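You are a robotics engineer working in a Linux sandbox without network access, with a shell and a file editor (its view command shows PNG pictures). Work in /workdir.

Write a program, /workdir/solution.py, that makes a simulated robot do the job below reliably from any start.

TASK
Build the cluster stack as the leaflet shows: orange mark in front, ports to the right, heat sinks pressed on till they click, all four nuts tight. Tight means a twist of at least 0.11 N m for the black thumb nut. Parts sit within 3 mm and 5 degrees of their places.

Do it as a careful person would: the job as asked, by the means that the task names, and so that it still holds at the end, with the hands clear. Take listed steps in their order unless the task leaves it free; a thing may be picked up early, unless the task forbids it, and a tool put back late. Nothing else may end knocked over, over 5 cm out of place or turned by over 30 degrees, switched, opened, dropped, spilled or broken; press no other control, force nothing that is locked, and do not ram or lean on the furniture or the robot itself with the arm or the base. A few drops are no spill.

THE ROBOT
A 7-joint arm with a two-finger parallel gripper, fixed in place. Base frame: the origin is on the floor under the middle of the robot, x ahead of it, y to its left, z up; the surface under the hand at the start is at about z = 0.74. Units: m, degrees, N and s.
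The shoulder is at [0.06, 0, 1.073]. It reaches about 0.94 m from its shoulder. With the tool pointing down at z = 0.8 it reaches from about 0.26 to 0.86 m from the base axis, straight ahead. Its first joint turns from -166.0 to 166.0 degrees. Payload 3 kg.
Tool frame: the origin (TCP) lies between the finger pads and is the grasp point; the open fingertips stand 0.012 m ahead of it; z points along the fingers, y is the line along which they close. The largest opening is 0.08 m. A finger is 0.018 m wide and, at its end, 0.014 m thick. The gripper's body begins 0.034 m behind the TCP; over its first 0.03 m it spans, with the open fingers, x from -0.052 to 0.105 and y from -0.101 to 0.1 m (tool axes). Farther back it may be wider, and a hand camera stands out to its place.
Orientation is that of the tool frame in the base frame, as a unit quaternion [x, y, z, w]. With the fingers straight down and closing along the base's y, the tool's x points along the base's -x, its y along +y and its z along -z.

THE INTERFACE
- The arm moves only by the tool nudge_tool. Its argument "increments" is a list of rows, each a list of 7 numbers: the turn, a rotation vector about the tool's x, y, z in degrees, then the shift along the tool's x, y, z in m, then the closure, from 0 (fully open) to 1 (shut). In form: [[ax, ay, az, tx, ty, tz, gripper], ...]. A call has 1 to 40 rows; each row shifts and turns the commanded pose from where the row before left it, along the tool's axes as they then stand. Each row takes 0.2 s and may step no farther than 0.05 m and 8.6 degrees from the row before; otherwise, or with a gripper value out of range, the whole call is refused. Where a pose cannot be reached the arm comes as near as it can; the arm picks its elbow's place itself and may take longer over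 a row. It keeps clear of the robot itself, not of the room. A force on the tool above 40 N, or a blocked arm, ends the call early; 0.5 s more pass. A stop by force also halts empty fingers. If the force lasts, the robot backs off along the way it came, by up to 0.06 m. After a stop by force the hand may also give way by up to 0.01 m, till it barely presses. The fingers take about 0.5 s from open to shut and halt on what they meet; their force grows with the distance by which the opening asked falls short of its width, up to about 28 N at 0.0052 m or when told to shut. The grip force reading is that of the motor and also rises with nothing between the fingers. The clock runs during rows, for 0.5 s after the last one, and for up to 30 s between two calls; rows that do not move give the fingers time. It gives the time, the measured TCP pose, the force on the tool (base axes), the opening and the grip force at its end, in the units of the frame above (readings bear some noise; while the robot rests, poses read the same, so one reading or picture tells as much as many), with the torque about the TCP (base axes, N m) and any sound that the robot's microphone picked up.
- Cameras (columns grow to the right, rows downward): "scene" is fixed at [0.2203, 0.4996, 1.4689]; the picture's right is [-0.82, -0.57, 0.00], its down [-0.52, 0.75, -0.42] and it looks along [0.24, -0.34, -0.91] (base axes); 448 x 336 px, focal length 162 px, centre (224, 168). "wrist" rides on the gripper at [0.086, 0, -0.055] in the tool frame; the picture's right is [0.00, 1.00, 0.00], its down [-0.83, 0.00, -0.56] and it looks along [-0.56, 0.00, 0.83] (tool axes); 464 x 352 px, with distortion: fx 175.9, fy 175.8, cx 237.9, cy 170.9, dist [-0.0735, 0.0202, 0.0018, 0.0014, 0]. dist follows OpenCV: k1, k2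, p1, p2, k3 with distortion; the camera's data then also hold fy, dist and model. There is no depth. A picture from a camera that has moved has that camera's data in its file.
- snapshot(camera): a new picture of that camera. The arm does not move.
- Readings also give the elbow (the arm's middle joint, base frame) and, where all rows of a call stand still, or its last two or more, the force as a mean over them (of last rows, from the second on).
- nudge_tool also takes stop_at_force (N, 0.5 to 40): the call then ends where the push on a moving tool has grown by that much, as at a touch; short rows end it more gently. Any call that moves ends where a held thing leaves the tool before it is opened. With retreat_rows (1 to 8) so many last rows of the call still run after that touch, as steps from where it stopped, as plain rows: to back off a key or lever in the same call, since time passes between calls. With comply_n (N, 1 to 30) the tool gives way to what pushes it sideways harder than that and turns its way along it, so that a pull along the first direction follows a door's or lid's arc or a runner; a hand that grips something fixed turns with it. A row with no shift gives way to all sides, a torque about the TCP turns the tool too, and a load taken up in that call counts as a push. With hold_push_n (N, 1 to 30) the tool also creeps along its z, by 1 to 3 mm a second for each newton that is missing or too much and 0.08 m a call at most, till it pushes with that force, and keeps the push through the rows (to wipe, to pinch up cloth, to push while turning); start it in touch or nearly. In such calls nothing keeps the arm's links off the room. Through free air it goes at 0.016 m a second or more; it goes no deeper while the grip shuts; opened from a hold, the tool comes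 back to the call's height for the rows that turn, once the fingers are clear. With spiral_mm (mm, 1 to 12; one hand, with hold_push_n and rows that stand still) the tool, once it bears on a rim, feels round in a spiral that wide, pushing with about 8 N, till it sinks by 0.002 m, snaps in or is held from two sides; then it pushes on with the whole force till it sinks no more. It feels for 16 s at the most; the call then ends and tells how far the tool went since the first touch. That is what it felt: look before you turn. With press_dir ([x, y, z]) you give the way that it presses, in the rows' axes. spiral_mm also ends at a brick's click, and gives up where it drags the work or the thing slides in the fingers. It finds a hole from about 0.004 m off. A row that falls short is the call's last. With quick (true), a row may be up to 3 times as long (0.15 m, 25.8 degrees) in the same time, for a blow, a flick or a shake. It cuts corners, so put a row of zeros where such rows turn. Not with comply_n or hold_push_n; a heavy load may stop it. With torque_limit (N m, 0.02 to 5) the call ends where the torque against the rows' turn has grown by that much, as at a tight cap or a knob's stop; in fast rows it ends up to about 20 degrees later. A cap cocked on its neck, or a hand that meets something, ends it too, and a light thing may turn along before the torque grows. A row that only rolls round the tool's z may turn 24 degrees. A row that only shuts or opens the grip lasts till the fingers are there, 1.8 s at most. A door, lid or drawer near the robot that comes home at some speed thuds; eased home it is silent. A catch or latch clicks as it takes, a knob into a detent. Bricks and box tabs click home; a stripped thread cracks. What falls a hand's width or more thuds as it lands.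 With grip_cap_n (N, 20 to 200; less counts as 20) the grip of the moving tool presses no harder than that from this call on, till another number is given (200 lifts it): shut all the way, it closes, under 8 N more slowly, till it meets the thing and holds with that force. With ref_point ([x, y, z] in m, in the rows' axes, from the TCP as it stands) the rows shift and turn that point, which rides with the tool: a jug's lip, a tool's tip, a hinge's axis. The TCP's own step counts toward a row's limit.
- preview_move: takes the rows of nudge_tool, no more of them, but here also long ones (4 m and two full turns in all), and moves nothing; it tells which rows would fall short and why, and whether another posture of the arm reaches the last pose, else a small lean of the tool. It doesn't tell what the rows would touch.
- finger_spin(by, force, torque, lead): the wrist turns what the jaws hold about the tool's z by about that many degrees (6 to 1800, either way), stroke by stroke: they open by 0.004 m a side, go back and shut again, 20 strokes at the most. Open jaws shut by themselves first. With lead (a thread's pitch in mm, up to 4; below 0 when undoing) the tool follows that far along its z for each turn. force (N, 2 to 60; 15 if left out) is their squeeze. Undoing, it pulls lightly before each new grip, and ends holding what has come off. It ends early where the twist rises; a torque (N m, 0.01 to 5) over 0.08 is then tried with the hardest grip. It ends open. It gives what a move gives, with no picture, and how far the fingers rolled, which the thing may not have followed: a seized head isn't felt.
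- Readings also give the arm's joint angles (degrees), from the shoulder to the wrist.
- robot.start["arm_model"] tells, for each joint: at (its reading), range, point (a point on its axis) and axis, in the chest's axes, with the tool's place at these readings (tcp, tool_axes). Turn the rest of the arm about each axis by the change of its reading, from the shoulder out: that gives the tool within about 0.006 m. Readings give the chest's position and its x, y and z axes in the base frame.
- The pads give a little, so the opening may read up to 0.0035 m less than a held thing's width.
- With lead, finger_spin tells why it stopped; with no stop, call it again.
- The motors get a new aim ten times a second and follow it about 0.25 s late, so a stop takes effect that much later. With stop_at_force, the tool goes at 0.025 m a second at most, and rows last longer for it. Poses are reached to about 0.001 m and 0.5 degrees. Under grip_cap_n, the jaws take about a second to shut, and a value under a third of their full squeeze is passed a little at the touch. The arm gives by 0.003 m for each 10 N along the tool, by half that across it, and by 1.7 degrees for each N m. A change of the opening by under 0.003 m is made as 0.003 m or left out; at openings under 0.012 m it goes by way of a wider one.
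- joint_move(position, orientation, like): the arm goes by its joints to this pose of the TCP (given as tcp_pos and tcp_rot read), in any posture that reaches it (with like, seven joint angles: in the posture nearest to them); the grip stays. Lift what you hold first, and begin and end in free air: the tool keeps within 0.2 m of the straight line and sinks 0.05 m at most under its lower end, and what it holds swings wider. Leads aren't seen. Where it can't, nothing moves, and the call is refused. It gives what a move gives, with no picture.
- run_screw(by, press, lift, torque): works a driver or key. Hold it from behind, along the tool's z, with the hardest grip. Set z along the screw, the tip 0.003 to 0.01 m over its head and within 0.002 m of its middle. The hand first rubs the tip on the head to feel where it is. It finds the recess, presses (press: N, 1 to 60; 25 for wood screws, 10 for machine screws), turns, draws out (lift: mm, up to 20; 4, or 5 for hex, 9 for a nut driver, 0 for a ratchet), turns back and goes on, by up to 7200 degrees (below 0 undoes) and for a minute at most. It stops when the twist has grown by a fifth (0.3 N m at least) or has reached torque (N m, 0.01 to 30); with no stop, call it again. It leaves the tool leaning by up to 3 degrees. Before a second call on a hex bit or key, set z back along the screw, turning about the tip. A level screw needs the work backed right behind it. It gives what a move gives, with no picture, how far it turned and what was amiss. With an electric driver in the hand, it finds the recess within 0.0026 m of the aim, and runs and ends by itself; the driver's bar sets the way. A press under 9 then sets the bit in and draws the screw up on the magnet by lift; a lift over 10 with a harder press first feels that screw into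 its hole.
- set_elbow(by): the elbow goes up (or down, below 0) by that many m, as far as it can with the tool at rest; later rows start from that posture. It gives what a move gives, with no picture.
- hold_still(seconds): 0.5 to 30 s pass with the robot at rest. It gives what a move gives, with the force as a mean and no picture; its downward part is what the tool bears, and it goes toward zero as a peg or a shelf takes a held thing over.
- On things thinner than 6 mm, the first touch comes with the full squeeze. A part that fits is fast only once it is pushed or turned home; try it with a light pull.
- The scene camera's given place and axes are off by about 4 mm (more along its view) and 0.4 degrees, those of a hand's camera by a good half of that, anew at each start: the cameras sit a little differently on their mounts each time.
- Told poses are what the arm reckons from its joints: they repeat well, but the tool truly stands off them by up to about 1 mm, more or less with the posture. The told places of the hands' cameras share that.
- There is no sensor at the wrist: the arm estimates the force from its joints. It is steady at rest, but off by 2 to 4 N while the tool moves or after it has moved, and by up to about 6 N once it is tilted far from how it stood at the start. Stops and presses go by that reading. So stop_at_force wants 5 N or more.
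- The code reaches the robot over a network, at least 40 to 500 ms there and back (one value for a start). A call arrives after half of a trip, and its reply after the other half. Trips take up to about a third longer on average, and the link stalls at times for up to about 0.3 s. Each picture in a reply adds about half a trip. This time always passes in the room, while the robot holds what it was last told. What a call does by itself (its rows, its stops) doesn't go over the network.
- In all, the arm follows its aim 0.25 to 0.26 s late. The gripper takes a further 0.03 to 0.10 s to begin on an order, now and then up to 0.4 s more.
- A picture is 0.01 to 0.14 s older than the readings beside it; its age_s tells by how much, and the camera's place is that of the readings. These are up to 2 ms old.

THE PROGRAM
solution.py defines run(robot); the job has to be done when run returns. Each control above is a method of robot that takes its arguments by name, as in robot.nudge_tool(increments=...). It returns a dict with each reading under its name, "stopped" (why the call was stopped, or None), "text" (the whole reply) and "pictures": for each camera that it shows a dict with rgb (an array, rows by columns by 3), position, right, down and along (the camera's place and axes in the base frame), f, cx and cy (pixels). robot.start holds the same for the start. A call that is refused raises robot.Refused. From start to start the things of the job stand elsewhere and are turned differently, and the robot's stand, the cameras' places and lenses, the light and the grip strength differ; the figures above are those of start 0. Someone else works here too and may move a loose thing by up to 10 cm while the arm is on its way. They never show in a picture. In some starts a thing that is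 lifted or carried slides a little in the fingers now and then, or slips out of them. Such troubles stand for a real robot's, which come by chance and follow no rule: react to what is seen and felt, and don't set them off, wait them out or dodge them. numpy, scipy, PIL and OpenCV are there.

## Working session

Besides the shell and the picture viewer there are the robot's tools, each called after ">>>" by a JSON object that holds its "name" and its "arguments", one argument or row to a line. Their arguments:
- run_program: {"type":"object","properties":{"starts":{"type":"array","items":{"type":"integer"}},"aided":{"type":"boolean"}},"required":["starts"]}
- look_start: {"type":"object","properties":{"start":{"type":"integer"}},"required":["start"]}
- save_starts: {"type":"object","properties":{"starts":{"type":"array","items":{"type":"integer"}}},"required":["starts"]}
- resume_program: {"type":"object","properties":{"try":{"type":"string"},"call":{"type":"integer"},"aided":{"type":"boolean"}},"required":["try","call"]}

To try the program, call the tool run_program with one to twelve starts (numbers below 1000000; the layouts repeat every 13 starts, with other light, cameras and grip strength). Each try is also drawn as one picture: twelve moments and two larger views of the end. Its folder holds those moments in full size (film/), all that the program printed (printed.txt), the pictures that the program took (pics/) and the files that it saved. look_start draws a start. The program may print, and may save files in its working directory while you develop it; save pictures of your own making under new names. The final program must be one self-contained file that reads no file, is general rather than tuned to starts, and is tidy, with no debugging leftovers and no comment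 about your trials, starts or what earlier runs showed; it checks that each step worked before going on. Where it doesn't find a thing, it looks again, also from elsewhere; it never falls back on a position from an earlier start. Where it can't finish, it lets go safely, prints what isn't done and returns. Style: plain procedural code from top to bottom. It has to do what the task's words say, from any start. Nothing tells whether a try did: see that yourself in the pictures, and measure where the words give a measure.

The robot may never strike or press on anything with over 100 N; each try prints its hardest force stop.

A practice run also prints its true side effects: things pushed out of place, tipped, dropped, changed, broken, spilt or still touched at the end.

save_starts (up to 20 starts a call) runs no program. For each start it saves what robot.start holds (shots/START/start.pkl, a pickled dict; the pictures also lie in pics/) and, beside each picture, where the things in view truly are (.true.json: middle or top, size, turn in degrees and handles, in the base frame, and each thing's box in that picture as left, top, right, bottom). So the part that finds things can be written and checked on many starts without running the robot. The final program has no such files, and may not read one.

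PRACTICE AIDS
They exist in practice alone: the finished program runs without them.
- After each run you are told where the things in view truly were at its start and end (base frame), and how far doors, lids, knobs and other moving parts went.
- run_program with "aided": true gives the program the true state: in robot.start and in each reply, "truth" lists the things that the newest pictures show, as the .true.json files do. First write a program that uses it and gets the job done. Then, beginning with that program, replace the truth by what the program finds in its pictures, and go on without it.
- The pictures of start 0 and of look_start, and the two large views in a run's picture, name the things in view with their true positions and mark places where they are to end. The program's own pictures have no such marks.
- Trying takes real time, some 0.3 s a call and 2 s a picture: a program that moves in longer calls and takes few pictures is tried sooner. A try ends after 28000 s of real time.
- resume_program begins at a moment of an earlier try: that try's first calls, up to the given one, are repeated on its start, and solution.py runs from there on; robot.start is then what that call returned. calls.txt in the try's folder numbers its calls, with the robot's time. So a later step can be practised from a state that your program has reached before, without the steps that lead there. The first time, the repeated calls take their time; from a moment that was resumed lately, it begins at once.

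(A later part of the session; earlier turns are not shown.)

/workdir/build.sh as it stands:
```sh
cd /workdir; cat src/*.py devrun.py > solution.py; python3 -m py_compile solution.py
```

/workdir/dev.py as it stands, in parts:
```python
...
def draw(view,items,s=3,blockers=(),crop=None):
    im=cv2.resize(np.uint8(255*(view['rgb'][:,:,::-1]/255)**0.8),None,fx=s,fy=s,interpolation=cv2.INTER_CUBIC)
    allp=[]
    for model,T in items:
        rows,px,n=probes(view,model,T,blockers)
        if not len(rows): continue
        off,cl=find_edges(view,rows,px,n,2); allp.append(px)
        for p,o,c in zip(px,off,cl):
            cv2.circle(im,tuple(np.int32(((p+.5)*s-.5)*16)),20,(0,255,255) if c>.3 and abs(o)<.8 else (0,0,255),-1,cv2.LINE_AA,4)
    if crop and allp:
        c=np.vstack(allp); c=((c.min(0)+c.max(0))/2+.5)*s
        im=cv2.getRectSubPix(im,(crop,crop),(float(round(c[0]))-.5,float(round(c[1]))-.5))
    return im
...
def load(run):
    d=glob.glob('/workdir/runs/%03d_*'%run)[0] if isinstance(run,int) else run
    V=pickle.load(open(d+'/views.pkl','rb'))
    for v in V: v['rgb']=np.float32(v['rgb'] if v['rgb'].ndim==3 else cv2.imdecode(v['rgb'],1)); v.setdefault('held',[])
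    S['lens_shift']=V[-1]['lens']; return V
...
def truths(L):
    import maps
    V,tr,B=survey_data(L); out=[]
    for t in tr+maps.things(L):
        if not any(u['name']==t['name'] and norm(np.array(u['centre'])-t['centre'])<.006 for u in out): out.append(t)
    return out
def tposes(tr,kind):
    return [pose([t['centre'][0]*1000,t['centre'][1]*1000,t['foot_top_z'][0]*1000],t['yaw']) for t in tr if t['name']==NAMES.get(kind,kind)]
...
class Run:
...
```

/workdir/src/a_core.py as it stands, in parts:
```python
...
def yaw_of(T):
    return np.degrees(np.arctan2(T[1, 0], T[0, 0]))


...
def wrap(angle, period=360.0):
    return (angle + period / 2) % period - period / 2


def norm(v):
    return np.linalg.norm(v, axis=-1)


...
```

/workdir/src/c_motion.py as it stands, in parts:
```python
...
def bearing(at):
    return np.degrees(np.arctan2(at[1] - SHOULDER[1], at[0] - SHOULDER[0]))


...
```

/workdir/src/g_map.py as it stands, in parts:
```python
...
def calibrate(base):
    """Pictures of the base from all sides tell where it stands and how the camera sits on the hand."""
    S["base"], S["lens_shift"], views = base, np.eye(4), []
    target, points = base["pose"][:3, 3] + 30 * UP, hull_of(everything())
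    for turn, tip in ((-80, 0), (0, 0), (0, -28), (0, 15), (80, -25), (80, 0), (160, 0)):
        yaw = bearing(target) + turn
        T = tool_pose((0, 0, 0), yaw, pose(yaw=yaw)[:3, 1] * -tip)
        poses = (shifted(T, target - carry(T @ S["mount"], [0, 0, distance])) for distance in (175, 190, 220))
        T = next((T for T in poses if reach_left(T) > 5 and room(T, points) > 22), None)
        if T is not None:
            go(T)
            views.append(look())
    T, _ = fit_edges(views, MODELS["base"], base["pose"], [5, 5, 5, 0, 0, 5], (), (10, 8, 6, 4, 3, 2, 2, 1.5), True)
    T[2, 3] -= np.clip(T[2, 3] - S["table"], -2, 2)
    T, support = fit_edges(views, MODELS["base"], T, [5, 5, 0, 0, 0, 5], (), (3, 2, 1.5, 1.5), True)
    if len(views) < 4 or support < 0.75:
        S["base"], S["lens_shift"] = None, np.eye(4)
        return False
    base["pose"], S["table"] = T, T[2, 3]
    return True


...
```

View /workdir/v/a.png

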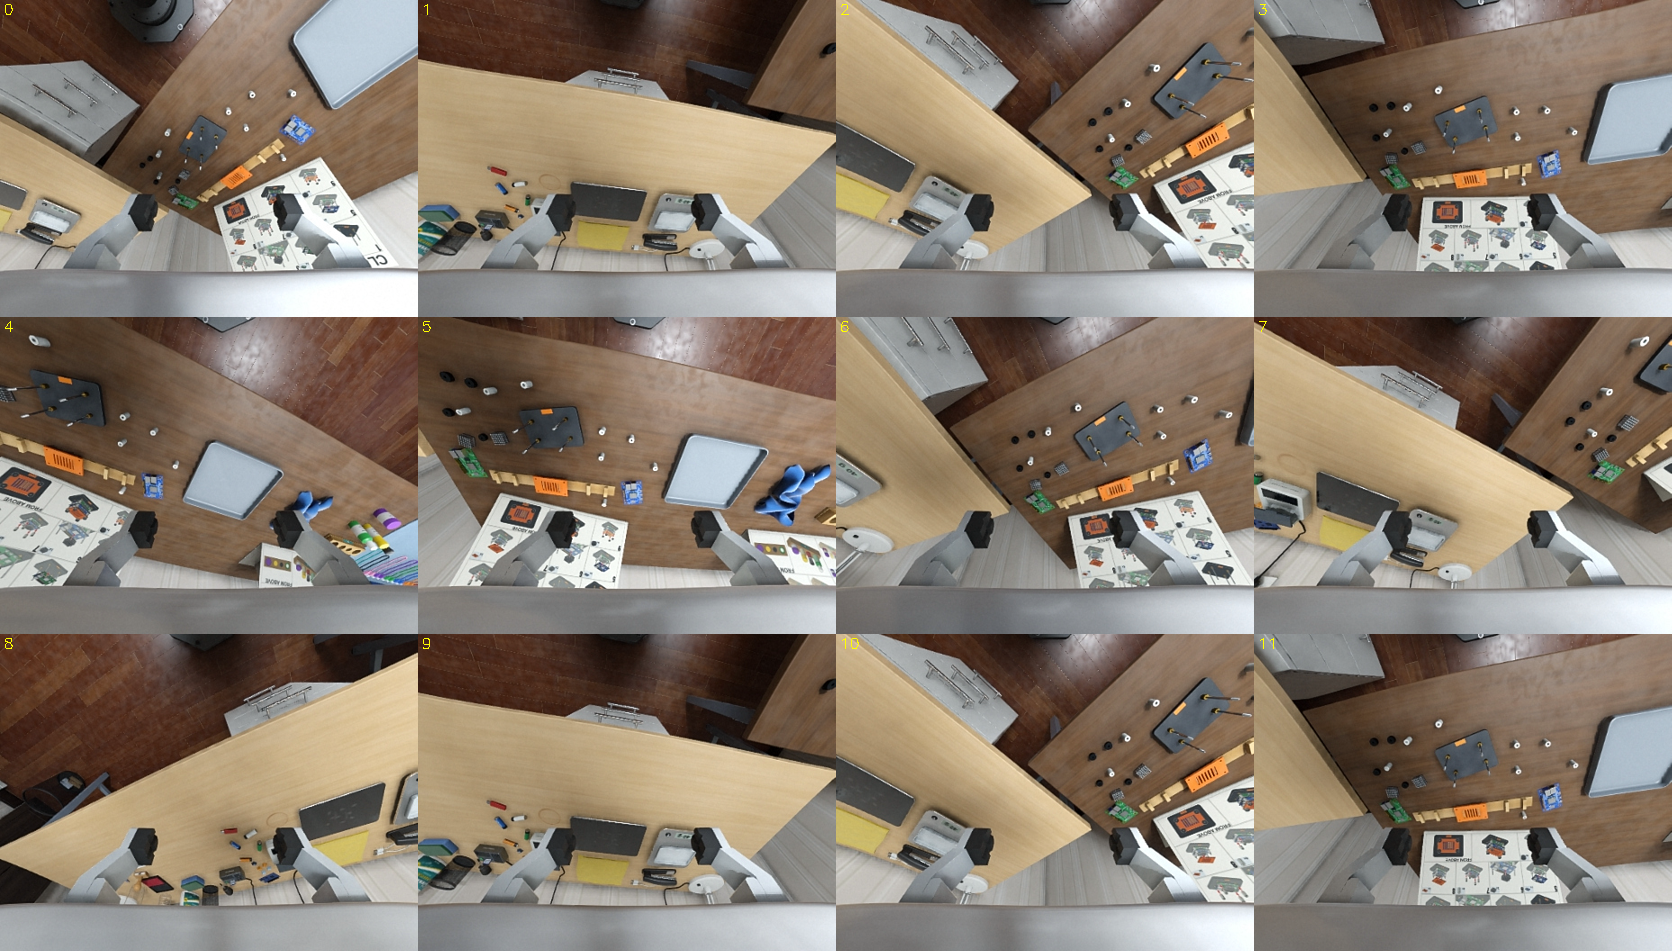

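```bash
cd /workdir && sed -i 's/room(T, points) > 22), None)/room(T, points) > 14), None)/' src/g_map.py && sh build.sh && cat plantest.py | head -40
```

```text
from dev import *
import sys
S['table']=740
def steps():
    out=[]
    for kind,z in(('green',22),('blue',45.6)):
        out+=[(kind,pose([0,0,z])),('sink',pose([-8,-2,z+2]))]+[('spacer',pose([x,y,z+1.6])) for x,y in RODS]
    return out+[('cover',pose([0,0,69.2]))]+[('nut',pose([x,y,76.5])) for x,y in RODS]
for L in map(int,sys.argv[1:]):
    S.update(pickle.load(open('v/map%d.pkl'%L,'rb')),stack=[],held=None); out='L%d'%L; t0=time.time()
    for kind,seat in steps():
        C=sorted([t for t in S['loose'] if t['kind']==kind],key=lambda t:norm(t['pose'][:2,3])); 
        if not C: out+=' %s:missing'%kind
        for t in C:
            g=plan_grasp(t,seat)
            if g is None: out+=' %s:NONE(r%.0f)'%(kind,norm(t['pose'][:2,3]-[60,0])); continue
            if not g['direct'] or g['pitch'] or g['gap']<3: out+=' %s:%s p%d tilt%.0f gap%.1f reach%.0f w%d'%(kind,'direct' if g['direct'] else 'ASIDE',g['pitch'],tilt_of(g['tool']),g['gap'],reach_left(g['tool']),g['width'])
            if L==8 and g['direct']: P=placement(kind,g['grip'],g['width'],seat); out+=' [%s %.1f]'%(kind,clearance(P,g['width']+6,hull_of(everything())))
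            S['loose']=[u for u in S['loose'] if u is not t]; break
        S['stack'].append((kind,seat))
    print(out,'%.0fs'%(time.time()-t0),flush=True)
```

>>> {"name": "run_program", "arguments": {
  "starts": [8]
}}

```text
start 8: the program ran to its end; ended at 2090 s after 950 calls; force stops 0; side effects: none; picture: runs/024_start8/film.png
truly, at the start (base frame, m): cluster base middle [0.493, 0.3, 0.781], turned -33.0 degrees; green node board middle [0.768, 0.222, 0.749], turned -125.0 degrees; white spacer middle [0.622, 0.152, 0.751], turned 108.0 degrees; white spacer middle [0.462, 0.208, 0.751], turned 154.0 degrees; white spacer middle [0.448, 0.421, 0.751], turned 164.0 degrees; white spacer middle [0.402, 0.371, 0.751], turned 146.0 degrees; blue node board middle [0.461, 0.573, 0.749], turned -121.0 degrees; white spacer middle [0.355, 0.524, 0.751], turned -116.0 degrees; white spacer middle [0.549, 0.548, 0.751], turned 104.0 degrees; white spacer middle [0.533, 0.168, 0.751], turned -174.0 degrees; white spacer middle [0.36, 0.425, 0.751], turned 50.0 degrees; vented cover middle [0.626, 0.407, 0.758], turned -45.0 degrees; clip-on heat sink middle [0.619, 0.236, 0.747], turned -36.0 degrees; clip-on heat sink middle [0.695, 0.189, 0.747], turned -59.0 degrees; black thumb nut middle [0.555, 0.135, 0.745], turned -105.0 degrees; black thumb nut middle [0.653, 0.209, 0.745], turned 86.0 degrees
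truly, at the end (base frame, m): cluster base middle [0.49, 0.298, 0.781], turned -53.0 degrees; green node board middle [0.491, 0.297, 0.771], turned -53.0 degrees; white spacer middle [0.496, 0.254, 0.775], turned 132.0 degrees; blue node board middle [0.491, 0.297, 0.794], turned -53.0 degrees; white spacer middle [0.495, 0.253, 0.798], turned 71.0 degrees; vented cover middle [0.49, 0.298, 0.811], turned -54.0 degrees; clip-on heat sink middle [0.484, 0.303, 0.795], turned -53.0 degrees; black thumb nut middle [0.531, 0.279, 0.818], turned -121.0 degrees; black thumb nut middle [0.484, 0.342, 0.818], turned 79.0 degrees; black thumb nut middle [0.496, 0.253, 0.818], turned -51.0 degrees; black thumb nut middle [0.449, 0.316, 0.818], turned -82.0 degrees; board rest middle [0.626, 0.407, 0.748], turned -45.0 degrees; cluster leaflet middle [0.753, 0.56, 0.873], turned -54.0 degrees
truly, parts that move: kitchen scale tare button slides from 0 (shut) to 2 (open) mm: -0 at the start, -0 to -0 on the way, -0 at the end
spacer: it is not where it was
spacer: it is not where it was
nut: it is not where it was
The stack is built and its nuts are tight.
```

```bash
cd /workdir
cut -c1-190 runs/024_start8/log.txt | head -150
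```

```text
  23   37  calibrate -> True base [493.6 300.  740. ] y-32.9 t0.0 s0.85 lens [-1.6  2.2 -2.2] [-0.1  0.3 -0. ]
  23   37  survey v12 330
  51   71    fit_stack -> v14 n4 [-0.1 -0.1  0. ] y-0.0 t0.0 0.90
  51   71  survey -> lea(689,471|0.8) tra(246,632|0.9) gre(769,222|1.9) blu(462,573|1.8) cov(626,406|1.8) res(625,409|0.9) sin(695,188|1.9) sin(620,236|1.8) nut(583,101|1.8) nut(658,131|1.8)
  51   71    plan_grasp -> grasp w27 p0 tilt0 gap15.0 reach187 ASIDE
  51   71    plan_grasp -> grasp w12 p0 tilt0 gap11.4 reach223 ASIDE
  51   71    plan_grasp -> grasp w12 p0 tilt0 gap15.0 reach339 ASIDE
  51   71    plan_grasp -> grasp w12 p0 tilt0 gap11.6 reach288 ASIDE
  51   71    plan_grasp -> grasp w12 p0 tilt0 gap6.4 reach290 ASIDE
  51   71  install v26 green [ 0.  0. 22.] real 57
  57   88    locate -> green [769.  222.1 740.2] y-125.1 t0.1 s1.85
  57   88    plan_grasp -> grasp w21 p0 tilt0 gap13.9 reach82 direct
  67  104      track_grip -> v32 moved 0.54 sup 0.99 [ 0.  37.1 17.7] pitch -0.0
  73  116      ! set_elbow None  REACH F [-1.1, -1.2, -0.9] w 0.0206 at [468.5 281.8 860.4]  q7 -95.7
  74  116      fit_stack -> v35 n3 [-0.  -0.1  0.1] y0.0 t0.0 0.94
  74  116      track_grip -> v35 moved 0.25 sup 0.96 [ 0.1 37.1 17.6] pitch -0.1
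  81  124      fit_stack -> v38 n1 [ 0.2 -0.1  0.1] y-0.2 t0.0 0.94
  81  124      track_grip -> v38 moved 0.23 sup 0.96 [ 0.2 37.1 17.6] pitch -0.0
  87  140      ! set_elbow None  REACH F [-0.8, -0.5, -1.6] w 0.0275 at [493.2 298.6 860.3]  q7 -93.6
  92  147      fit_stack -> v41 n3 [ 0.2  0.1 -0. ] y-0.1 t0.0 0.96
  92  147    measure_seated -> [-0.2 -0.4  0.1] y0.4 t0.2 0.96
  92  147    plan_grasp -> grasp w27 p0 tilt0 gap15.0 reach187 ASIDE
  92  147    plan_grasp -> grasp w12 p0 tilt0 gap11.6 reach223 ASIDE
  92  147    plan_grasp -> grasp w12 p0 tilt0 gap15.0 reach339 ASIDE
  92  147    plan_grasp -> grasp w12 p0 tilt0 gap11.8 reach288 ASIDE
  92  147    plan_grasp -> grasp w12 p0 tilt0 gap6.4 reach290 ASIDE
  92  147  install v42 sink [-8. -2. 24.] real 123
  98  157      ! set_elbow None  REACH F [-0.6, -0.4, -1.2] w 0.0275 at [620.  234.7 817. ]  q7 -92.1
  99  158      fit_stack -> v44 n3 [ 0.  -0.3 -0. ] y-0.3 t0.0 0.97
  99  158    locate -> sink [619.7 235.6 740. ] y54.2 t0.0 s1.74
  99  158    plan_grasp -> grasp w27 p0 tilt0 gap15.0 reach187 direct
 111  170      track_grip -> v49 moved 0.56 sup 0.90 [-0.2 -0.4 21. ] pitch -0.3
 113  173      ! set_elbow None  REACH F [0.5, -1.7, 0.1] w 0.026 at [493.6 298.4 859.6]  q7 -92.4
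 118  180      fit_stack -> v52 n3 [-0.1  0.5  0. ] y0.5 t0.0 0.93
 118  180      track_grip -> v52 moved 0.08 sup 0.89 [-0.2 -0.4 21. ] pitch -0.4
 133  195      fit_stack -> v59 n1 [0.8 0.4 0.2] y-0.7 t0.0 0.79
 133  195      track_grip -> v59 moved 0.11 sup 0.90 [-0.2 -0.3 21.1] pitch -0.3
 134  195      ! nudge_tool stopped in row 9: the force on the tool changed by as much as was aske   F [1.2, -1.1, -1.0] w 0.026 at [485.8 302.6 786.2]  q7 -92.8
 142  207      ! nudge_tool None snap  F [-5.1, -4.6, 20.0] w 0.026 at [486.2 303.1 784.6]  q7 -92.5
 143  209    press -> True
 147  213      ! set_elbow None  REACH F [0.3, -0.6, -1.5] w 0.033 at [493.5 300.  860.1]  q7 -92.5
 152  220      fit_stack -> v62 n3 [-0.  -0.2  0. ] y-0.2 t0.0 0.89
 152  220    measure_seated -> [-0.2  0.3 -0.1] y0.1 t0.0 0.94
 152  220    plan_grasp -> grasp w12 p0 tilt0 gap9.8 reach290 ASIDE
 152  220    plan_grasp -> grasp w12 p0 tilt0 gap11.5 reach223 ASIDE
 152  220    plan_grasp -> grasp w12 p0 tilt0 gap15.0 reach339 ASIDE
 152  220    plan_grasp -> grasp w12 p0 tilt0 gap11.7 reach288 ASIDE
 152  220  install v63 spacer [39.  22.  23.6] real 193
 158  230      ! set_elbow None  REACH F [-0.4, 0.5, -2.3] w 0.033 at [461.7 206.8 820.9]  q7 -89.6
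 159  231      fit_stack -> v65 n3 [-0.6 -0.3  0.1] y0.3 t0.0 0.92
 159  231    locate -> spacer [462.1 207.1 739.8] y0.0 t0.0 s1.76
 159  231    plan_grasp -> grasp w12 p0 tilt0 gap15.0 reach339 direct
 167  243      track_grip -> v68 moved 0.32 sup 1.00 [-0.2 -0.2 24.8] pitch -0.1
 169  247      ! set_elbow None  REACH F [-0.4, -1.5, -1.0] w 0.0109 at [492.5 300.1 860.1]  q7 -92.0
 174  254      fit_stack -> v71 n3 [ 0.7  0.2 -0.1] y-0.2 t0.0 0.90
 174  254      track_grip -> v71 moved 0.22 sup 0.92 [-0.3 -0.3 25. ] pitch -0.2
 189  266      fit_stack -> v78 n1 [-0.1 -0.2  0.1] y-0.3 t0.0 0.90
 189  266      track_grip -> v78 moved 0.06 sup 0.84 [-0.3 -0.4 25. ] pitch -0.3
 194  281      ! set_elbow None  REACH F [1.4, -0.3, -1.9] w 0.0189 at [493.1 300.2 859.5]  q7 -101.9
 199  289      fit_stack -> v81 n3 [-0.1  0.3  0. ] y-0.1 t0.0 0.91
 199  289    measure_seated -> [-0.   0.1 -0.3] y-0.0 t0.0 0.96
 199  289  install v82 spacer [-39.   22.   23.6] real 250
 205  297      fit_stack -> v84 n3 [-0.7  0.3  0. ] y0.5 t0.0 0.88
 205  297    locate -> spacer [402.7 370.9 739.8] y0.0 t0.0 s1.84
 205  297    plan_grasp -> grasp w12 p0 tilt0 gap11.2 reach288 direct
 213  310      track_grip -> v87 moved 0.42 sup 0.88 [ 0.5 -0.3 24.3] pitch -0.1
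 219  319      fit_stack -> v90 n3 [ 0.6 -0.4 -0.1] y-0.5 t0.0 0.92
 219  319      track_grip -> v90 moved 0.19 sup 0.95 [ 0.5 -0.3 24.4] pitch -0.3
 230  328      fit_stack -> v95 n1 [-0.2  0.1  0.1] y0.2 t0.0 0.98
 230  328      track_grip -> v95 moved 0.08 sup 0.82 [ 0.5 -0.3 24.3] pitch -0.4
 239  348      fit_stack -> v98 n3 [0.1 0.1 0. ] y-0.1 t0.0 0.89
 239  348    measure_seated -> [-0.7  0.2 -0.3] y-0.0 t0.0 0.98
 239  348  install v99 spacer [-39.  -22.   23.6] real 302
 245  356      fit_stack -> v101 n3 [-0.4 -1.1  0.1] y0.3 t0.0 0.96
 245  356    locate -> spacer [533.4 167.4 739.8] y0.0 t0.0 s1.73
 245  356    plan_grasp -> grasp w12 p0 tilt0 gap6.5 reach291 direct
 255  369      track_grip -> v105 moved 0.32 sup 0.96 [ 0.1 -0.2 25.2] pitch 0.0
 261  380      fit_stack -> v108 n3 [ 0.7  1.1 -0.1] y-0.4 t0.0 0.91
 261  380      track_grip -> v108 moved 0.34 sup 0.99 [ 0.  -0.4 25.2] pitch -0.5
 266  385      fit_stack -> v110 n1 [-0.  -0.3  0. ] y0.1 t0.0 0.95
 266  385      track_grip -> v110 moved 0.18 sup 0.96 [ 0.  -0.4 25.3] pitch -0.4
 275  406      fit_stack -> v113 n3 [-0.5 -0.1 -0.1] y0.2 t0.0 0.90
 275  406    measure_seated -> [ 0.1  0.4 -0.3] y-0.0 t0.0 0.95
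 275  406  install v114 spacer [ 39.  -22.   23.6] real 355
 281  414      fit_stack -> v116 n3 [-0.5  0.1  0.2] y0.4 t0.0 0.94
 281  414    locate -> spacer [448.3 420.1 740. ] y0.0 t0.0 s1.76
 281  414    plan_grasp -> grasp w12 p0 tilt0 gap4.6 reach222 direct
 293  428      track_grip -> v121 moved 0.22 sup 0.90 [ 0.5 -0.2 25.4] pitch -0.1
 299  438      fit_stack -> v124 n3 [ 0.7 -0.2  0. ] y-0.5 t0.0 0.90
 299  438      track_grip -> v124 moved 0.24 sup 0.94 [ 0.5 -0.4 25.5] pitch -0.3
 304  444      fit_stack -> v126 n1 [-0.  -0.3  0.1] y0.1 t0.0 0.95
 304  444      track_grip -> v126 moved 0.13 sup 0.94 [ 0.5 -0.4 25.4] pitch -0.5
 313  465      fit_stack -> v129 n3 [ 0.1 -0.   0. ] y-0.0 t0.0 0.88
 313  465    measure_seated -> [-0.1  0.6 -0.2] y-0.0 t0.0 0.93
 313  465  install v130 blue [ 0.   0.  45.6] real 401
 319  474    locate -> blue [462.4 572.9 740.1] y-120.3 t0.1 s1.77
 319  474    plan_grasp -> grasp w21 p0 tilt0 gap15.0 reach132 direct
 329  490      track_grip -> v136 moved 0.50 sup 0.97 [-0.  37.4 17.5] pitch 0.1
 335  501      fit_stack -> v139 n3 [-0.3 -0.   0.1] y0.3 t0.0 0.90
 335  501      track_grip -> v139 moved 0.29 sup 0.96 [ 0.1 37.3 17.4] pitch 0.1
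 346  511      fit_stack -> v144 n1 [ 0.6 -0.   0. ] y-0.9 t0.0 0.94
 346  511      track_grip -> v144 moved 0.26 sup 0.96 [ 0.2 37.3 17.3] pitch 0.0
 355  529      fit_stack -> v147 n3 [ 0.1  0.1 -0.1] y-0.1 t0.0 0.86
 355  529    measure_seated -> [ 0.4 -0.3 -0. ] y0.5 t0.2 0.97
 355  529  install v148 sink [-8.  -2.  47.6] real 462
 361  538    locate -> sink [695.1 188.  740.2] y31.4 t0.0 s1.79
 361  538    plan_grasp -> grasp w27 p0 tilt0 gap9.0 reach133 direct
 373  552      track_grip -> v155 moved 0.49 sup 1.00 [ 0.6 -0.4 20.8] pitch 0.6
 379  562      fit_stack -> v158 n3 [-0.2  0.2  0. ] y0.3 t0.0 0.89
 379  562      track_grip -> v158 moved 0.16 sup 0.89 [ 0.5 -0.4 20.8] pitch 0.7
 388  571      fit_stack -> v162 n1 [-0.4 -0.4  0.1] y0.2 t0.0 0.88
 388  571      track_grip -> v162 moved 0.06 sup 0.97 [ 0.5 -0.4 20.8] pitch 0.6
 389  571      ! nudge_tool stopped in row 9: the force on the tool changed by as much as was aske   F [1.6, -1.1, -1.1] w 0.026 at [485.6 303.9 809.6]  q7 -22.6
 395  580      ! nudge_tool None snap  F [-2.7, -4.0, 13.1] w 0.026 at [486.  304.1 808.2]  q7 -21.9
 396  582    press -> True
 404  595      fit_stack -> v165 n3 [ 0.4  0.  -0.1] y-0.6 t0.0 0.86
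 404  595    measure_seated -> [ 0.2  0.2 -0.2] y0.9 t0.0 0.94
 404  595  install v166 spacer [39.  22.  47.2] real 533
 410  603      fit_stack -> v168 n3 [-0.7 -0.6 -0. ] y-0.1 t0.0 0.92
 410  603      MISHAP it is not where it was v169
 410  603  recover v169 
 411  605  recover -> lea(689,471|0.8) tra(246,632|0.9) cov(626,406|1.8) res(625,409|0.9) nut(653,208|1.7) nut(658,131|1.6) nut(555,134|1.9) nut(582,101|1.8) spa(360,425|1.9) spa(355,522|1.9
 411  605  install v169 spacer [39.  22.  47.2] real 540
 413  607      ! set_elbow None  REACH F [1.0, -1.5, -3.0] w 0.033 at [361.1 425.6 821.2]  q7 -99.3
 418  614      fit_stack -> v171 n3 [ 0.2  1.  -0.1] y0.1 t0.0 0.94
 418  614    locate -> spacer [360.1 424.9 740. ] y0.0 t0.0 s1.77
 418  614    plan_grasp -> grasp w12 p0 tilt0 gap15.0 reach273 direct
 430  628      track_grip -> v176 moved 0.25 sup 0.96 [ 0.2 -0.2 25. ] pitch -0.2
 436  638      ! set_elbow None  REACH F [2.0, -0.5, -3.2] w 0.0111 at [494.3 300.4 860.2]  q7 53.1
 437  639      fit_stack -> v179 n3 [ 0.6 -0.5  0. ] y-0.1 t0.0 0.89
 437  639      track_grip -> v179 moved 0.28 sup 0.97 [ 0.1 -0.3 25.1] pitch -0.5
 452  651      fit_stack -> v186 n1 [ 0.4 -0.2 -0. ] y-0.3 t0.0 0.95
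 452  651      track_grip -> v186 moved 0.14 sup 0.92 [ 0.1 -0.4 25. ] pitch -0.5
 461  668      ! set_elbow None  REACH F [1.2, -0.7, -0.6] w 0.0181 at [494.9 299.6 859.4]  q7 54.1
 462  669      fit_stack -> v189 n3 [-0.5 -0.  -0.1] y0.7 t0.0 0.84
 462  669    measure_seated -> [ 0.3 -0.7 -0.6] y-0.0 t0.0 0.97
 462  669  install v190 spacer [-39.   22.   47.2] real 599
 464  672      ! set_elbow None  REACH F [0.5, 0.4, -1.9] w 0.0181 at [621.9 150.3 819.4]  q7 52.4
 469  679      fit_stack -> v192 n3 [-0.1 -1.2 -0. ] y-0.2 t0.0 0.98
 469  679    locate -> spacer [622.3 151.9 739.7] y0.0 t0.0 s1.81
 469  679    plan_grasp -> grasp w12 p0 tilt0 gap4.6 reach212 direct
 479  692      track_grip -> v196 moved 0.38 sup 0.91 [ 0.1 -0.3 24.6] pitch -0.1
 485  703      fit_stack -> v199 n3 [ 0.7  1.3 -0. ] y-0.5 t0.0 0.91
 485  703      track_grip -> v199 moved 0.13 sup 0.97 [ 0.  -0.3 24.7] pitch -0.1
 500  716      fit_stack -> v206 n1 [-1.  -0.1  0.1] y0.9 t0.0 1.00
 500  716      track_grip -> v206 moved 0.15 sup 0.91 [-0.  -0.3 24.6] pitch -0.2
 509  733      fit_stack -> v209 n3 [-0.5  0.   0. ] y0.3 t0.0 0.87
 509  733    measure_seated -> [-0.1 -0.9 -0.2] y-0.0 t0.0 0.93
 509  733  install v210 spacer [-39.  -22.   47.2] real 660
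 515  742      fit_stack -> v212 n3 [-0.  -1.1 -0. ] y0.1 t0.0 0.97
```

View /workdir/runs/024_start8/film.png

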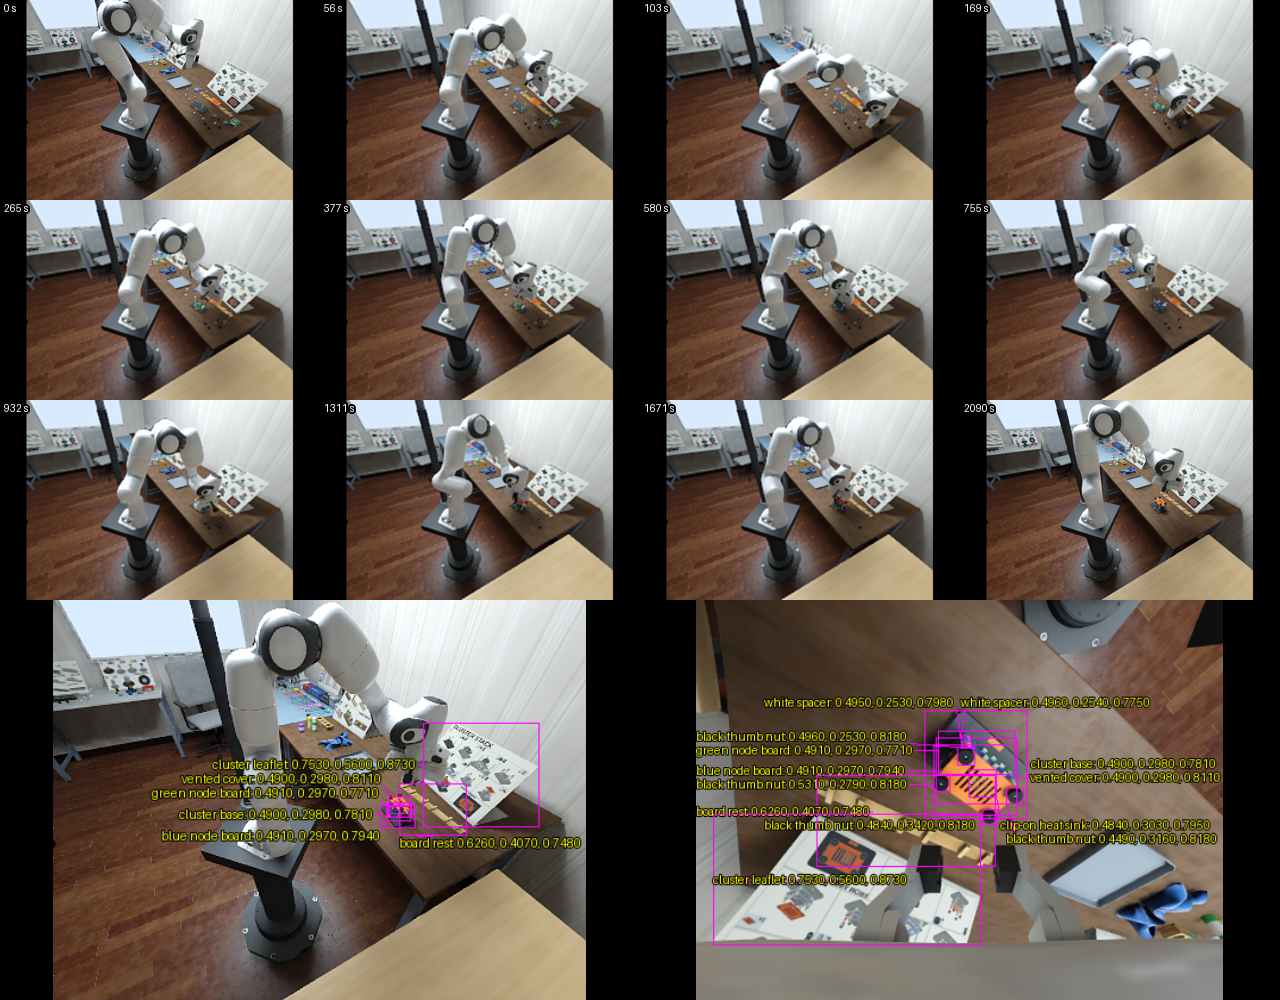

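```bash
cd /workdir && sed -n '150,400p' runs/024_start8/log.txt | grep -v 'track_grip\|fit_stack\|set_elbow' | cut -c1-230; ls -la --time-style=full-iso runs/024_start8 | head -12; ls -ld --time-style=full-iso runs/021_* runs/022* runs/023*; du -sh runs; df -h . | tail -1
```

```text
 515  742      MISHAP it is not where it was v213
 515  742  recover v213 
 516  744  recover -> lea(689,471|0.8) tra(246,632|0.9) cov(626,406|1.8) res(625,409|0.9) nut(658,131|1.8) nut(653,208|1.8) nut(583,101|1.6) nut(555,134|1.6) nut(528,226|1.4) spa(355,523|1.9) spa(549,547|1.6)
 516  744  install v213 spacer [-39.  -22.   47.2] real 667
 523  755    locate -> spacer [355.6 523.3 739.8] y0.0 t0.0 s1.71
 523  755    plan_grasp -> grasp w12 p0 tilt0 gap15.0 reach194 direct
 557  802    measure_seated -> [-1.1 -0.5 -0.2] y-0.0 t0.0 0.96
 557  802  install v230 spacer [ 39.  -22.   47.2] real 715
 563  812    locate -> spacer [549.  547.1 739.6] y0.0 t0.0 s1.92
 563  812    plan_grasp -> grasp w12 p0 tilt0 gap4.6 reach63 direct
 601  863    measure_seated -> [-0.6 -0.3  0. ] y-0.0 t0.0 0.83
 601  863  install v249 cover [ 0.   0.  69.2] real 767
 607  872    locate -> cover [626.2 405.9 756. ] y-44.8 t0.1 s1.84
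 607  872    plan_grasp -> grasp w58 p0 tilt0 gap14.3 reach100 direct
 645  923    measure_seated -> [-0.5 -0.2 -0.1] y0.4 t0.2 0.82
 645  923  install v268 nut [39.  22.  73.2] real 831
 651  932      MISHAP it is not where it was v271
 651  932  recover v271 
 652  934  recover -> lea(689,471|0.8) tra(246,632|0.9) res(625,409|0.9) nut(556,134|1.7) nut(658,131|1.8) nut(653,208|1.8) nut(583,101|1.6) spa(549,547|1.9)
 652  934  install v271 nut [39.  22.  73.2] real 838
 658  942    locate -> nut [555.3 133.9 739.7] y0.0 t0.0 s1.53
 658  942    plan_grasp -> grasp w18 p0 tilt0 gap6.3 reach278 direct
 688  977      ! nudge_tool stopped in row 9: the force on the tool changed by as much as was aske   F [1.7, -0.5, 0.1] w 0.017 at [537.9 296.8 831.9]  q7 -24.6
 689  980      ! finger_spin None   F [1.7, -0.5, -2.3] w 0.0281 at [537.5 297.8 830.8] 1240.0 q7 119.0
 690 1048      ! finger_spin None   F [0.3, -1.0, -2.7] w 0.0281 at [537.9 297.2 829.1] 960.0 q7 35.7
 691 1123      ! finger_spin None   F [-0.3, -1.5, -3.0] w 0.0281 at [538.9 297.4 829.1] 400.0 q7 -59.0
 693 1194    spin -> False
 700 1204    measure_seated -> [-0.6  0.2 -0.6] y-0.0 t0.0 0.75
 700 1204  install v290 nut [-39.  -22.   73.2] real 1464
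 706 1213    locate -> nut [582.4 101.2 739.8] y0.0 t0.0 s1.54
 706 1213    plan_grasp -> grasp w18 p0 tilt0 gap15.0 reach259 direct
 739 1249      ! nudge_tool stopped in row 7: the force on the tool changed by as much as was aske   F [1.5, -3.4, -1.9] w 0.0168 at [449.9 303.7 832.2]  q7 -0.6
 740 1251      ! finger_spin None   F [0.0, -1.9, -2.3] w 0.0281 at [448.5 302.  829.8] 1040.0 q7 119.2
 741 1311      ! finger_spin None   F [-0.1, -0.8, -3.1] w 0.0281 at [446.8 299.6 827.9] 1080.0 q7 118.8
 742 1379      ! finger_spin None   F [-1.3, -2.3, -1.7] w 0.0279 at [445.6 299.7 829. ] 601.0 q7 52.6
 744 1459    spin -> False
 751 1469    measure_seated -> [-0.3 -0.1 -0.6] y-0.0 t0.0 0.64
 751 1469  install v310 nut [-39.   22.   73.2] real 1920
 757 1478    locate -> nut [653.1 208.4 740. ] y0.0 t0.0 s1.52
 757 1478    plan_grasp -> grasp w18 p0 tilt0 gap15.0 reach165 direct
 781 1508      ! nudge_tool stopped in row 8: the force on the tool changed by as much as was aske   F [0.3, -2.8, -1.6] w 0.017 at [469.1 336.6 832.1]  q7 -28.9
 782 1510      ! finger_spin None   F [0.0, -2.5, -2.7] w 0.0281 at [469.7 337.1 831.1] 1070.0 q7 118.2
 783 1570      ! finger_spin None   F [-0.7, -2.2, -1.6] w 0.0281 at [469.5 337.8 829.1] 1080.0 q7 118.5
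 784 1638      ! finger_spin the twist at the wrist rose to the torque asked for   F [0.4, -2.2, -3.0] w 0.0283 at [469.  337.7 829.1] 184.0 q7 -31.1
 786 1674    spin -> True
 792 1683    measure_seated -> [-0.5 -0.4 -0.1] y-0.0 t0.0 0.76
 792 1683  install v326 nut [ 39.  -22.   73.2] real 2311
 798 1692    locate -> nut [657.5 131.2 739.8] y0.0 t0.0 s1.54
 798 1692    plan_grasp -> grasp w18 p0 tilt0 gap15.0 reach182 direct
 830 1728      ! nudge_tool stopped in row 9: the force on the tool changed by as much as was aske   F [-1.3, -2.4, -0.3] w 0.0168 at [513.2 259.5 831.7]  q7 -65.5
 831 1730      ! finger_spin None   F [0.1, -3.4, -4.0] w 0.0271 at [511.9 259.  829.6] 1110.0 q7 118.7
 832 1791      ! finger_spin the twist at the wrist rose to the torque asked for   F [-0.3, -2.0, -1.4] w 0.0283 at [510.7 257.1 828.6] 1043.0 q7 80.0
 834 1871    spin -> True
 840 1880    measure_seated -> [ 0.2 -0.3 -0.4] y-0.0 t0.0 0.67
 840 1880  turn_to_front v346 
 862 1910  tighten v354 [39.  22.  73.2] y0.0 t0.0
 868 1918    measure_seated -> [-0.4  0.5 -0.5] y0.0 t0.0 0.69
 878 1929    ! nudge_tool stopped in row 3: the torque grew by the amount asked; the commanded p   F [0.9, -2.0, -2.9] w 0.0166 at [530.7 278.7 827.6]  q7 -52.6
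 880 1933  tighten v360 [-39.  -22.   73.2] y0.0 t0.0
 886 1942    measure_seated -> [-0.3 -0.5 -0.6] y0.0 t0.0 0.77
 893 1961      ! finger_spin the twist at the wrist rose to the torque asked for   F [-0.3, -1.0, -2.3] w 0.0281 at [449.1 315.4 827. ] 196.0 q7 -12.3
 895 2014    spin -> True
 901 2023    measure_seated -> [-0.1 -0.  -0.2] y0.0 t0.0 0.73
 913 2036    ! nudge_tool stopped in row 3: the torque grew by the amount asked; the commanded p   F [-2.0, -2.8, -1.3] w 0.0168 at [449.  314.9 828.1]  q7 -45.4
 915 2041  tighten v371 [-39.   22.   73.2] y0.0 t0.0
 921 2050    measure_seated -> [ 0.7  1.  -2.3] y0.0 t0.0 0.90
 927 2059    ! nudge_tool stopped in row 3: the torque grew by the amount asked; the commanded p   F [0.1, -1.0, -1.5] w 0.0168 at [484.5 341.9 826.4]  q7 -45.6
 929 2064  tighten v375 [ 39.  -22.   73.2] y0.0 t0.0
 935 2072    measure_seated -> [-0.2 -0.  -1. ] y0.0 t0.0 0.73
 947 2085    ! nudge_tool stopped in row 3: the torque grew by the amount asked; the commanded p   F [-0.6, -2.1, -2.3] w 0.017 at [495.6 252.5 827.2]  q7 -47.3
 950 2090  end real 3035 cpu 41
total 34368
drwxr-xr-x  4 agent agent     4096 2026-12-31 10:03:51.273794928 +0000 .
drwxr-xr-x 36 agent agent     4096 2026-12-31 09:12:39.617682661 +0000 ..
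-rw-r--r--  1 agent agent    21167 1970-01-01 00:00:00.000000000 +0000 calls.txt
drwxr-xr-x  2 agent agent     4096 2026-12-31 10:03:51.197794925 +0000 film
-rw-r--r--  1 agent agent  1470603 1970-01-01 00:00:00.000000000 +0000 film.png
-rw-r--r--  1 agent agent    21456 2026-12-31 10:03:15.573793623 +0000 log.txt
drwxr-xr-x  2 agent agent    32768 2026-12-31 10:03:01.225469369 +0000 pics
-rw-r--r--  1 agent agent      133 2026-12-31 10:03:15.555609775 +0000 printed.txt
-rw-r--r--  1 agent agent    71688 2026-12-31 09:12:39.622628241 +0000 solution.py
-rw-r--r--  1 agent agent 33537109 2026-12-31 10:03:15.573793623 +0000 views.pkl
drwxr-xr-x 4 agent agent 4096 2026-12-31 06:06:34.913274601 +0000 runs/021_start13
drwxr-xr-x 4 agent agent 4096 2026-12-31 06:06:34.489274585 +0000 runs/021_start14
drwxr-xr-x 4 agent agent 4096 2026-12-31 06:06:31.037274459 +0000 runs/021_start15
drwxr-xr-x 4 agent agent 4096 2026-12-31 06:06:39.571356952 +0000 runs/021_start16
drwxr-xr-x 4 agent agent 4096 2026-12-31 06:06:33.777274559 +0000 runs/021_start17
drwxr-xr-x 4 agent agent 4096 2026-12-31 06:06:29.041274386 +0000 runs/021_start18
drwxr-xr-x 4 agent agent 4096 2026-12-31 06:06:30.029274422 +0000 runs/021_start19
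drwxr-xr-x 4 agent agent 4096 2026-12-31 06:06:43.645274920 +0000 runs/021_start20
drwxr-xr-x 4 agent agent 4096 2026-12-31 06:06:49.365275129 +0000 runs/021_start21
drwxr-xr-x 4 agent agent 4096 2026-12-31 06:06:45.373274983 +0000 runs/021_start22
drwxr-xr-x 4 agent agent 4096 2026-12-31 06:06:51.785275217 +0000 runs/021_start23
drwxr-xr-x 4 agent agent 4096 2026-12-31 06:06:48.153275084 +0000 runs/021_start24
drwxr-xr-x 4 agent agent 4096 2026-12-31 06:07:45.709277188 +0000 runs/022_start25
drwxr-xr-x 4 agent agent 4096 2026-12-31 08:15:33.185557428 +0000 runs/023_start8
1.3G	runs
/dev/vda        252G  2.6G   79G   4% /
```

```bash
cd /workdir && for d in runs/021_* runs/022*; do echo $d $(ls --time-style=+%T -l $d/solution.py $d/views.pkl | awk '{print $6}') $(ls $d/pics | wc -l); done; nproc; free -g | head -2; ls runs/024_start8/pics | wc -l; du -sh runs/024_start8; sed -n '685,695p;866,896p' runs/024_start8/calls.txt
```

```text
runs/021_start13 06:05:48 06:06:30 50
runs/021_start14 06:05:47 06:06:30 50
runs/021_start15 06:05:39 06:06:25 50
runs/021_start16 06:05:47 06:06:35 50
runs/021_start17 06:05:39 06:06:29 50
runs/021_start18 06:05:39 06:06:24 50
runs/021_start19 06:05:39 06:06:24 50
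runs/021_start20 06:05:58 06:06:39 50
runs/021_start21 06:05:57 06:06:45 50
runs/021_start22 06:05:48 06:06:41 50
runs/021_start23 06:05:58 06:06:47 50
runs/021_start24 06:05:58 06:06:43 50
runs/022_start25 06:07:00 06:07:41 50
2
               total        used        free      shared  buff/cache   available
Mem:               3           0           3           0           0           3
768
119M	runs/024_start8
685 975.7 s snapshot
686 976.8 s nudge_tool
687 976.9 s snapshot
688 979.7 s nudge_tool
689 1048.2 s finger_spin
690 1122.9 s finger_spin
691 1191.3 s finger_spin
692 1192.9 s nudge_tool
693 1194.2 s nudge_tool
694 1196.8 s nudge_tool
695 1197.7 s set_elbow
866 1915.1 s snapshot
867 1918.0 s nudge_tool
868 1918.1 s snapshot
869 1919.3 s nudge_tool
870 1922.0 s nudge_tool
871 1922.1 s snapshot
872 1923.2 s nudge_tool
873 1923.4 s snapshot
874 1924.5 s nudge_tool
875 1924.6 s snapshot
876 1927.9 s nudge_tool
877 1928.9 s nudge_tool
878 1930.0 s nudge_tool
879 1931.0 s nudge_tool
880 1932.8 s nudge_tool
881 1935.5 s nudge_tool
882 1935.6 s snapshot
883 1938.7 s nudge_tool
884 1938.8 s snapshot
885 1941.7 s nudge_tool
886 1941.9 s snapshot
887 1942.9 s nudge_tool
888 1947.0 s nudge_tool
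889 1947.1 s snapshot
890 1950.2 s nudge_tool
891 1951.2 s nudge_tool
892 1960.6 s nudge_tool
893 2011.2 s finger_spin
894 2012.9 s nudge_tool
895 2014.4 s nudge_tool
896 2017.0 s nudge_tool
```

```bash
cd /workdir && cat > t1.py <<'E'
from dev import *
for L in range(13):
    tr=truths(L); B=tposes(tr,'base')[0]; lf=tposes(tr,'cluster leaflet'); rs=tposes(tr,'board rest')
    at=B[:3,3]
    print(L,at,'yaw',round(yaw_of(B)),'leaflet',[round(yaw_of(T)) for T in lf[:1]],'rest',[round(yaw_of(T)) for T in rs[:1]],'turn to robot',round(wrap(bearing(at)-90-yaw_of(B))))
E
python3 t1.py; python3 - <<'E'
import json,glob
t=json.load(open(glob.glob('/workdir/shots/0/pics/*wrist*.true.json')[0]))
print(json.dumps(t)[:1500])
E
```

```text
0 [344. 427. 740.] yaw 120 leaflet [] rest [-45] turn to robot -154
1 [425. 535. 740.] yaw 131 leaflet [-52] rest [-41] turn to robot -165
2 [369. 493. 740.] yaw -133 leaflet [] rest [-44] turn to robot 101
3 [726.  13. 740.] yaw 78 leaflet [-94] rest [-79] turn to robot -167
4 [663. 104. 740.] yaw -100 leaflet [] rest [] turn to robot 20
5 [667. 281. 740.] yaw 37 leaflet [-43] rest [-50] turn to robot -102
6 [397. 406. 740.] yaw 151 leaflet [] rest [1] turn to robot 169
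7 [415. 299. 740.] yaw 132 leaflet [] rest [-41] turn to robot 178
8 [493. 300. 740.] yaw -33 leaflet [-54] rest [-45] turn to robot -22
9 [438. 512. 740.] yaw -115 leaflet [-37] rest [-48] turn to robot 79
10 [370. 413. 740.] yaw 107 leaflet [] rest [3] turn to robot -144
11 [404. 556. 740.] yaw -47 leaflet [] rest [-39] turn to robot 15
12 [462. 484. 740.] yaw -63 leaflet [-49] rest [-40] turn to robot 23
{"time_s": 0.0, "things": [{"name": "cluster base", "centre": [0.344, 0.427, 0.781], "size": [0.13, 0.092, 0.082], "yaw": 120.0, "tilt": 0, "foot_top_z": [0.74, 0.822], "box": [352, 34, 453, 112]}, {"name": "green node board", "centre": [0.473, 0.31, 0.749], "size": [0.094, 0.058, 0.017], "yaw": -74.0, "tilt": 0, "foot_top_z": [0.74, 0.757], "box": [299, 116, 340, 148]}, {"name": "white spacer", "centre": [0.391, 0.565, 0.751], "size": [0.012, 0.012, 0.022], "yaw": 43.0, "tilt": 0, "foot_top_z": [0.74, 0.762], "box": [433, 98, 449, 106]}, {"name": "blue node board", "centre": [0.481, 0.644, 0.765], "size": [0.094, 0.058, 0.017], "yaw": 133.0, "tilt": 0, "foot_top_z": [0.756, 0.773], "box": [426, 120, 480, 159]}, {"name": "white spacer", "centre": [0.22, 0.511, 0.751], "size": [0.012, 0.012, 0.022], "yaw": -76.0, "tilt": 0, "foot_top_z": [0.74, 0.762], "box": [475, -20, 491, -5]}, {"name": "white spacer", "centre": [0.469, 0.522, 0.751], "size": [0.012, 0.012, 0.022], "yaw": -88.0, "tilt": 0, "foot_top_z": [0.74, 0.762], "box": [398, 131, 410, 138]}, {"name": "vented cover", "centre": [0.572, 0.569, 0.758], "size": [0.092, 0.058, 0.004], "yaw": -45.0, "tilt": 0, "foot_top_z": [0.756, 0.76], "box": [382, 153, 424, 186]}, {"name": "clip-on heat sink", "centre": [0.526, 0.398, 0.747], "size": [0.027, 0.027, 0.015], "yaw": -125.0, "tilt": 0, "foot_top_z": [0.74, 0.755], "box":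 [340, 146, 357, 161]}, {"name": "clip-on heat sink", "centre": [0.627, 0.423, 0.747], "size": [0.027, 0.0
```

```bash
cd /workdir && cat > t1.py <<'E'
from dev import *
r=Run(24); prev=[]
for i,v in enumerate(r.V):
    st=pickle.loads(v['state']); cur=[(t['kind'],t['pose'][:2,3],t['score']) for t in st['loose']]
    new=[c for c in cur if not any(c[0]==p[0] and norm(c[1]-p[1])<10 for p in prev)]
    gone=[c for c in prev if not any(c[0]==p[0] and norm(c[1]-p[1])<10 for p in cur)]
    if new or gone: print(i,v['tag'],'+',[(k,tuple(np.int32(a)),round(s,2)) for k,a,s in new] if len(new)<6 else len(new),'-',[(k,tuple(np.int32(a))) for k,a,s in gone])
    prev=cur
E
python3 t1.py | sed 's/np.int32//g; s/np.float64//g'
```

```text
5 calibrate + [('leaflet', ((689), (471)), 0.83), ('tray', ((245), (631)), 0.92)] - []
26 install/locate + 18 - []
32 install/take + [] - [('green', ((769), (222)))]
45 install/take + [] - [('nut', ((555), (133)))]
49 install/take + [] - [('sink', ((619), (235)))]
66 install/take + [('nut', ((555), (134)), (1.64))] - []
68 install/take + [] - [('spacer', ((462), (207)))]
87 install/take + [] - [('spacer', ((402), (370)))]
105 install/take + [] - [('spacer', ((533), (167)))]
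136 install/take + [] - [('blue', ((462), (572)))]
155 install/take + [] - [('sink', ((695), (187)))]
169 install/locate + [] - [('spacer', ((448), (420)))]
176 install/take + [] - [('spacer', ((360), (424)))]
193 install/take + [('nut', ((530), (230)), (1.3))] - []
213 install/locate + [] - [('spacer', ((622), (151)))]
221 install/take + [] - [('spacer', ((355), (523)))]
257 install/take + [] - [('cover', ((626), (405)))]
271 install/locate + [] - [('nut', ((527), (226)))]
278 install/take + [] - [('nut', ((555), (133)))]
296 install/take + [] - [('nut', ((582), (101)))]
316 install/take + [] - [('nut', ((653), (208)))]
332 install/take + [] - [('nut', ((657), (131)))]
```

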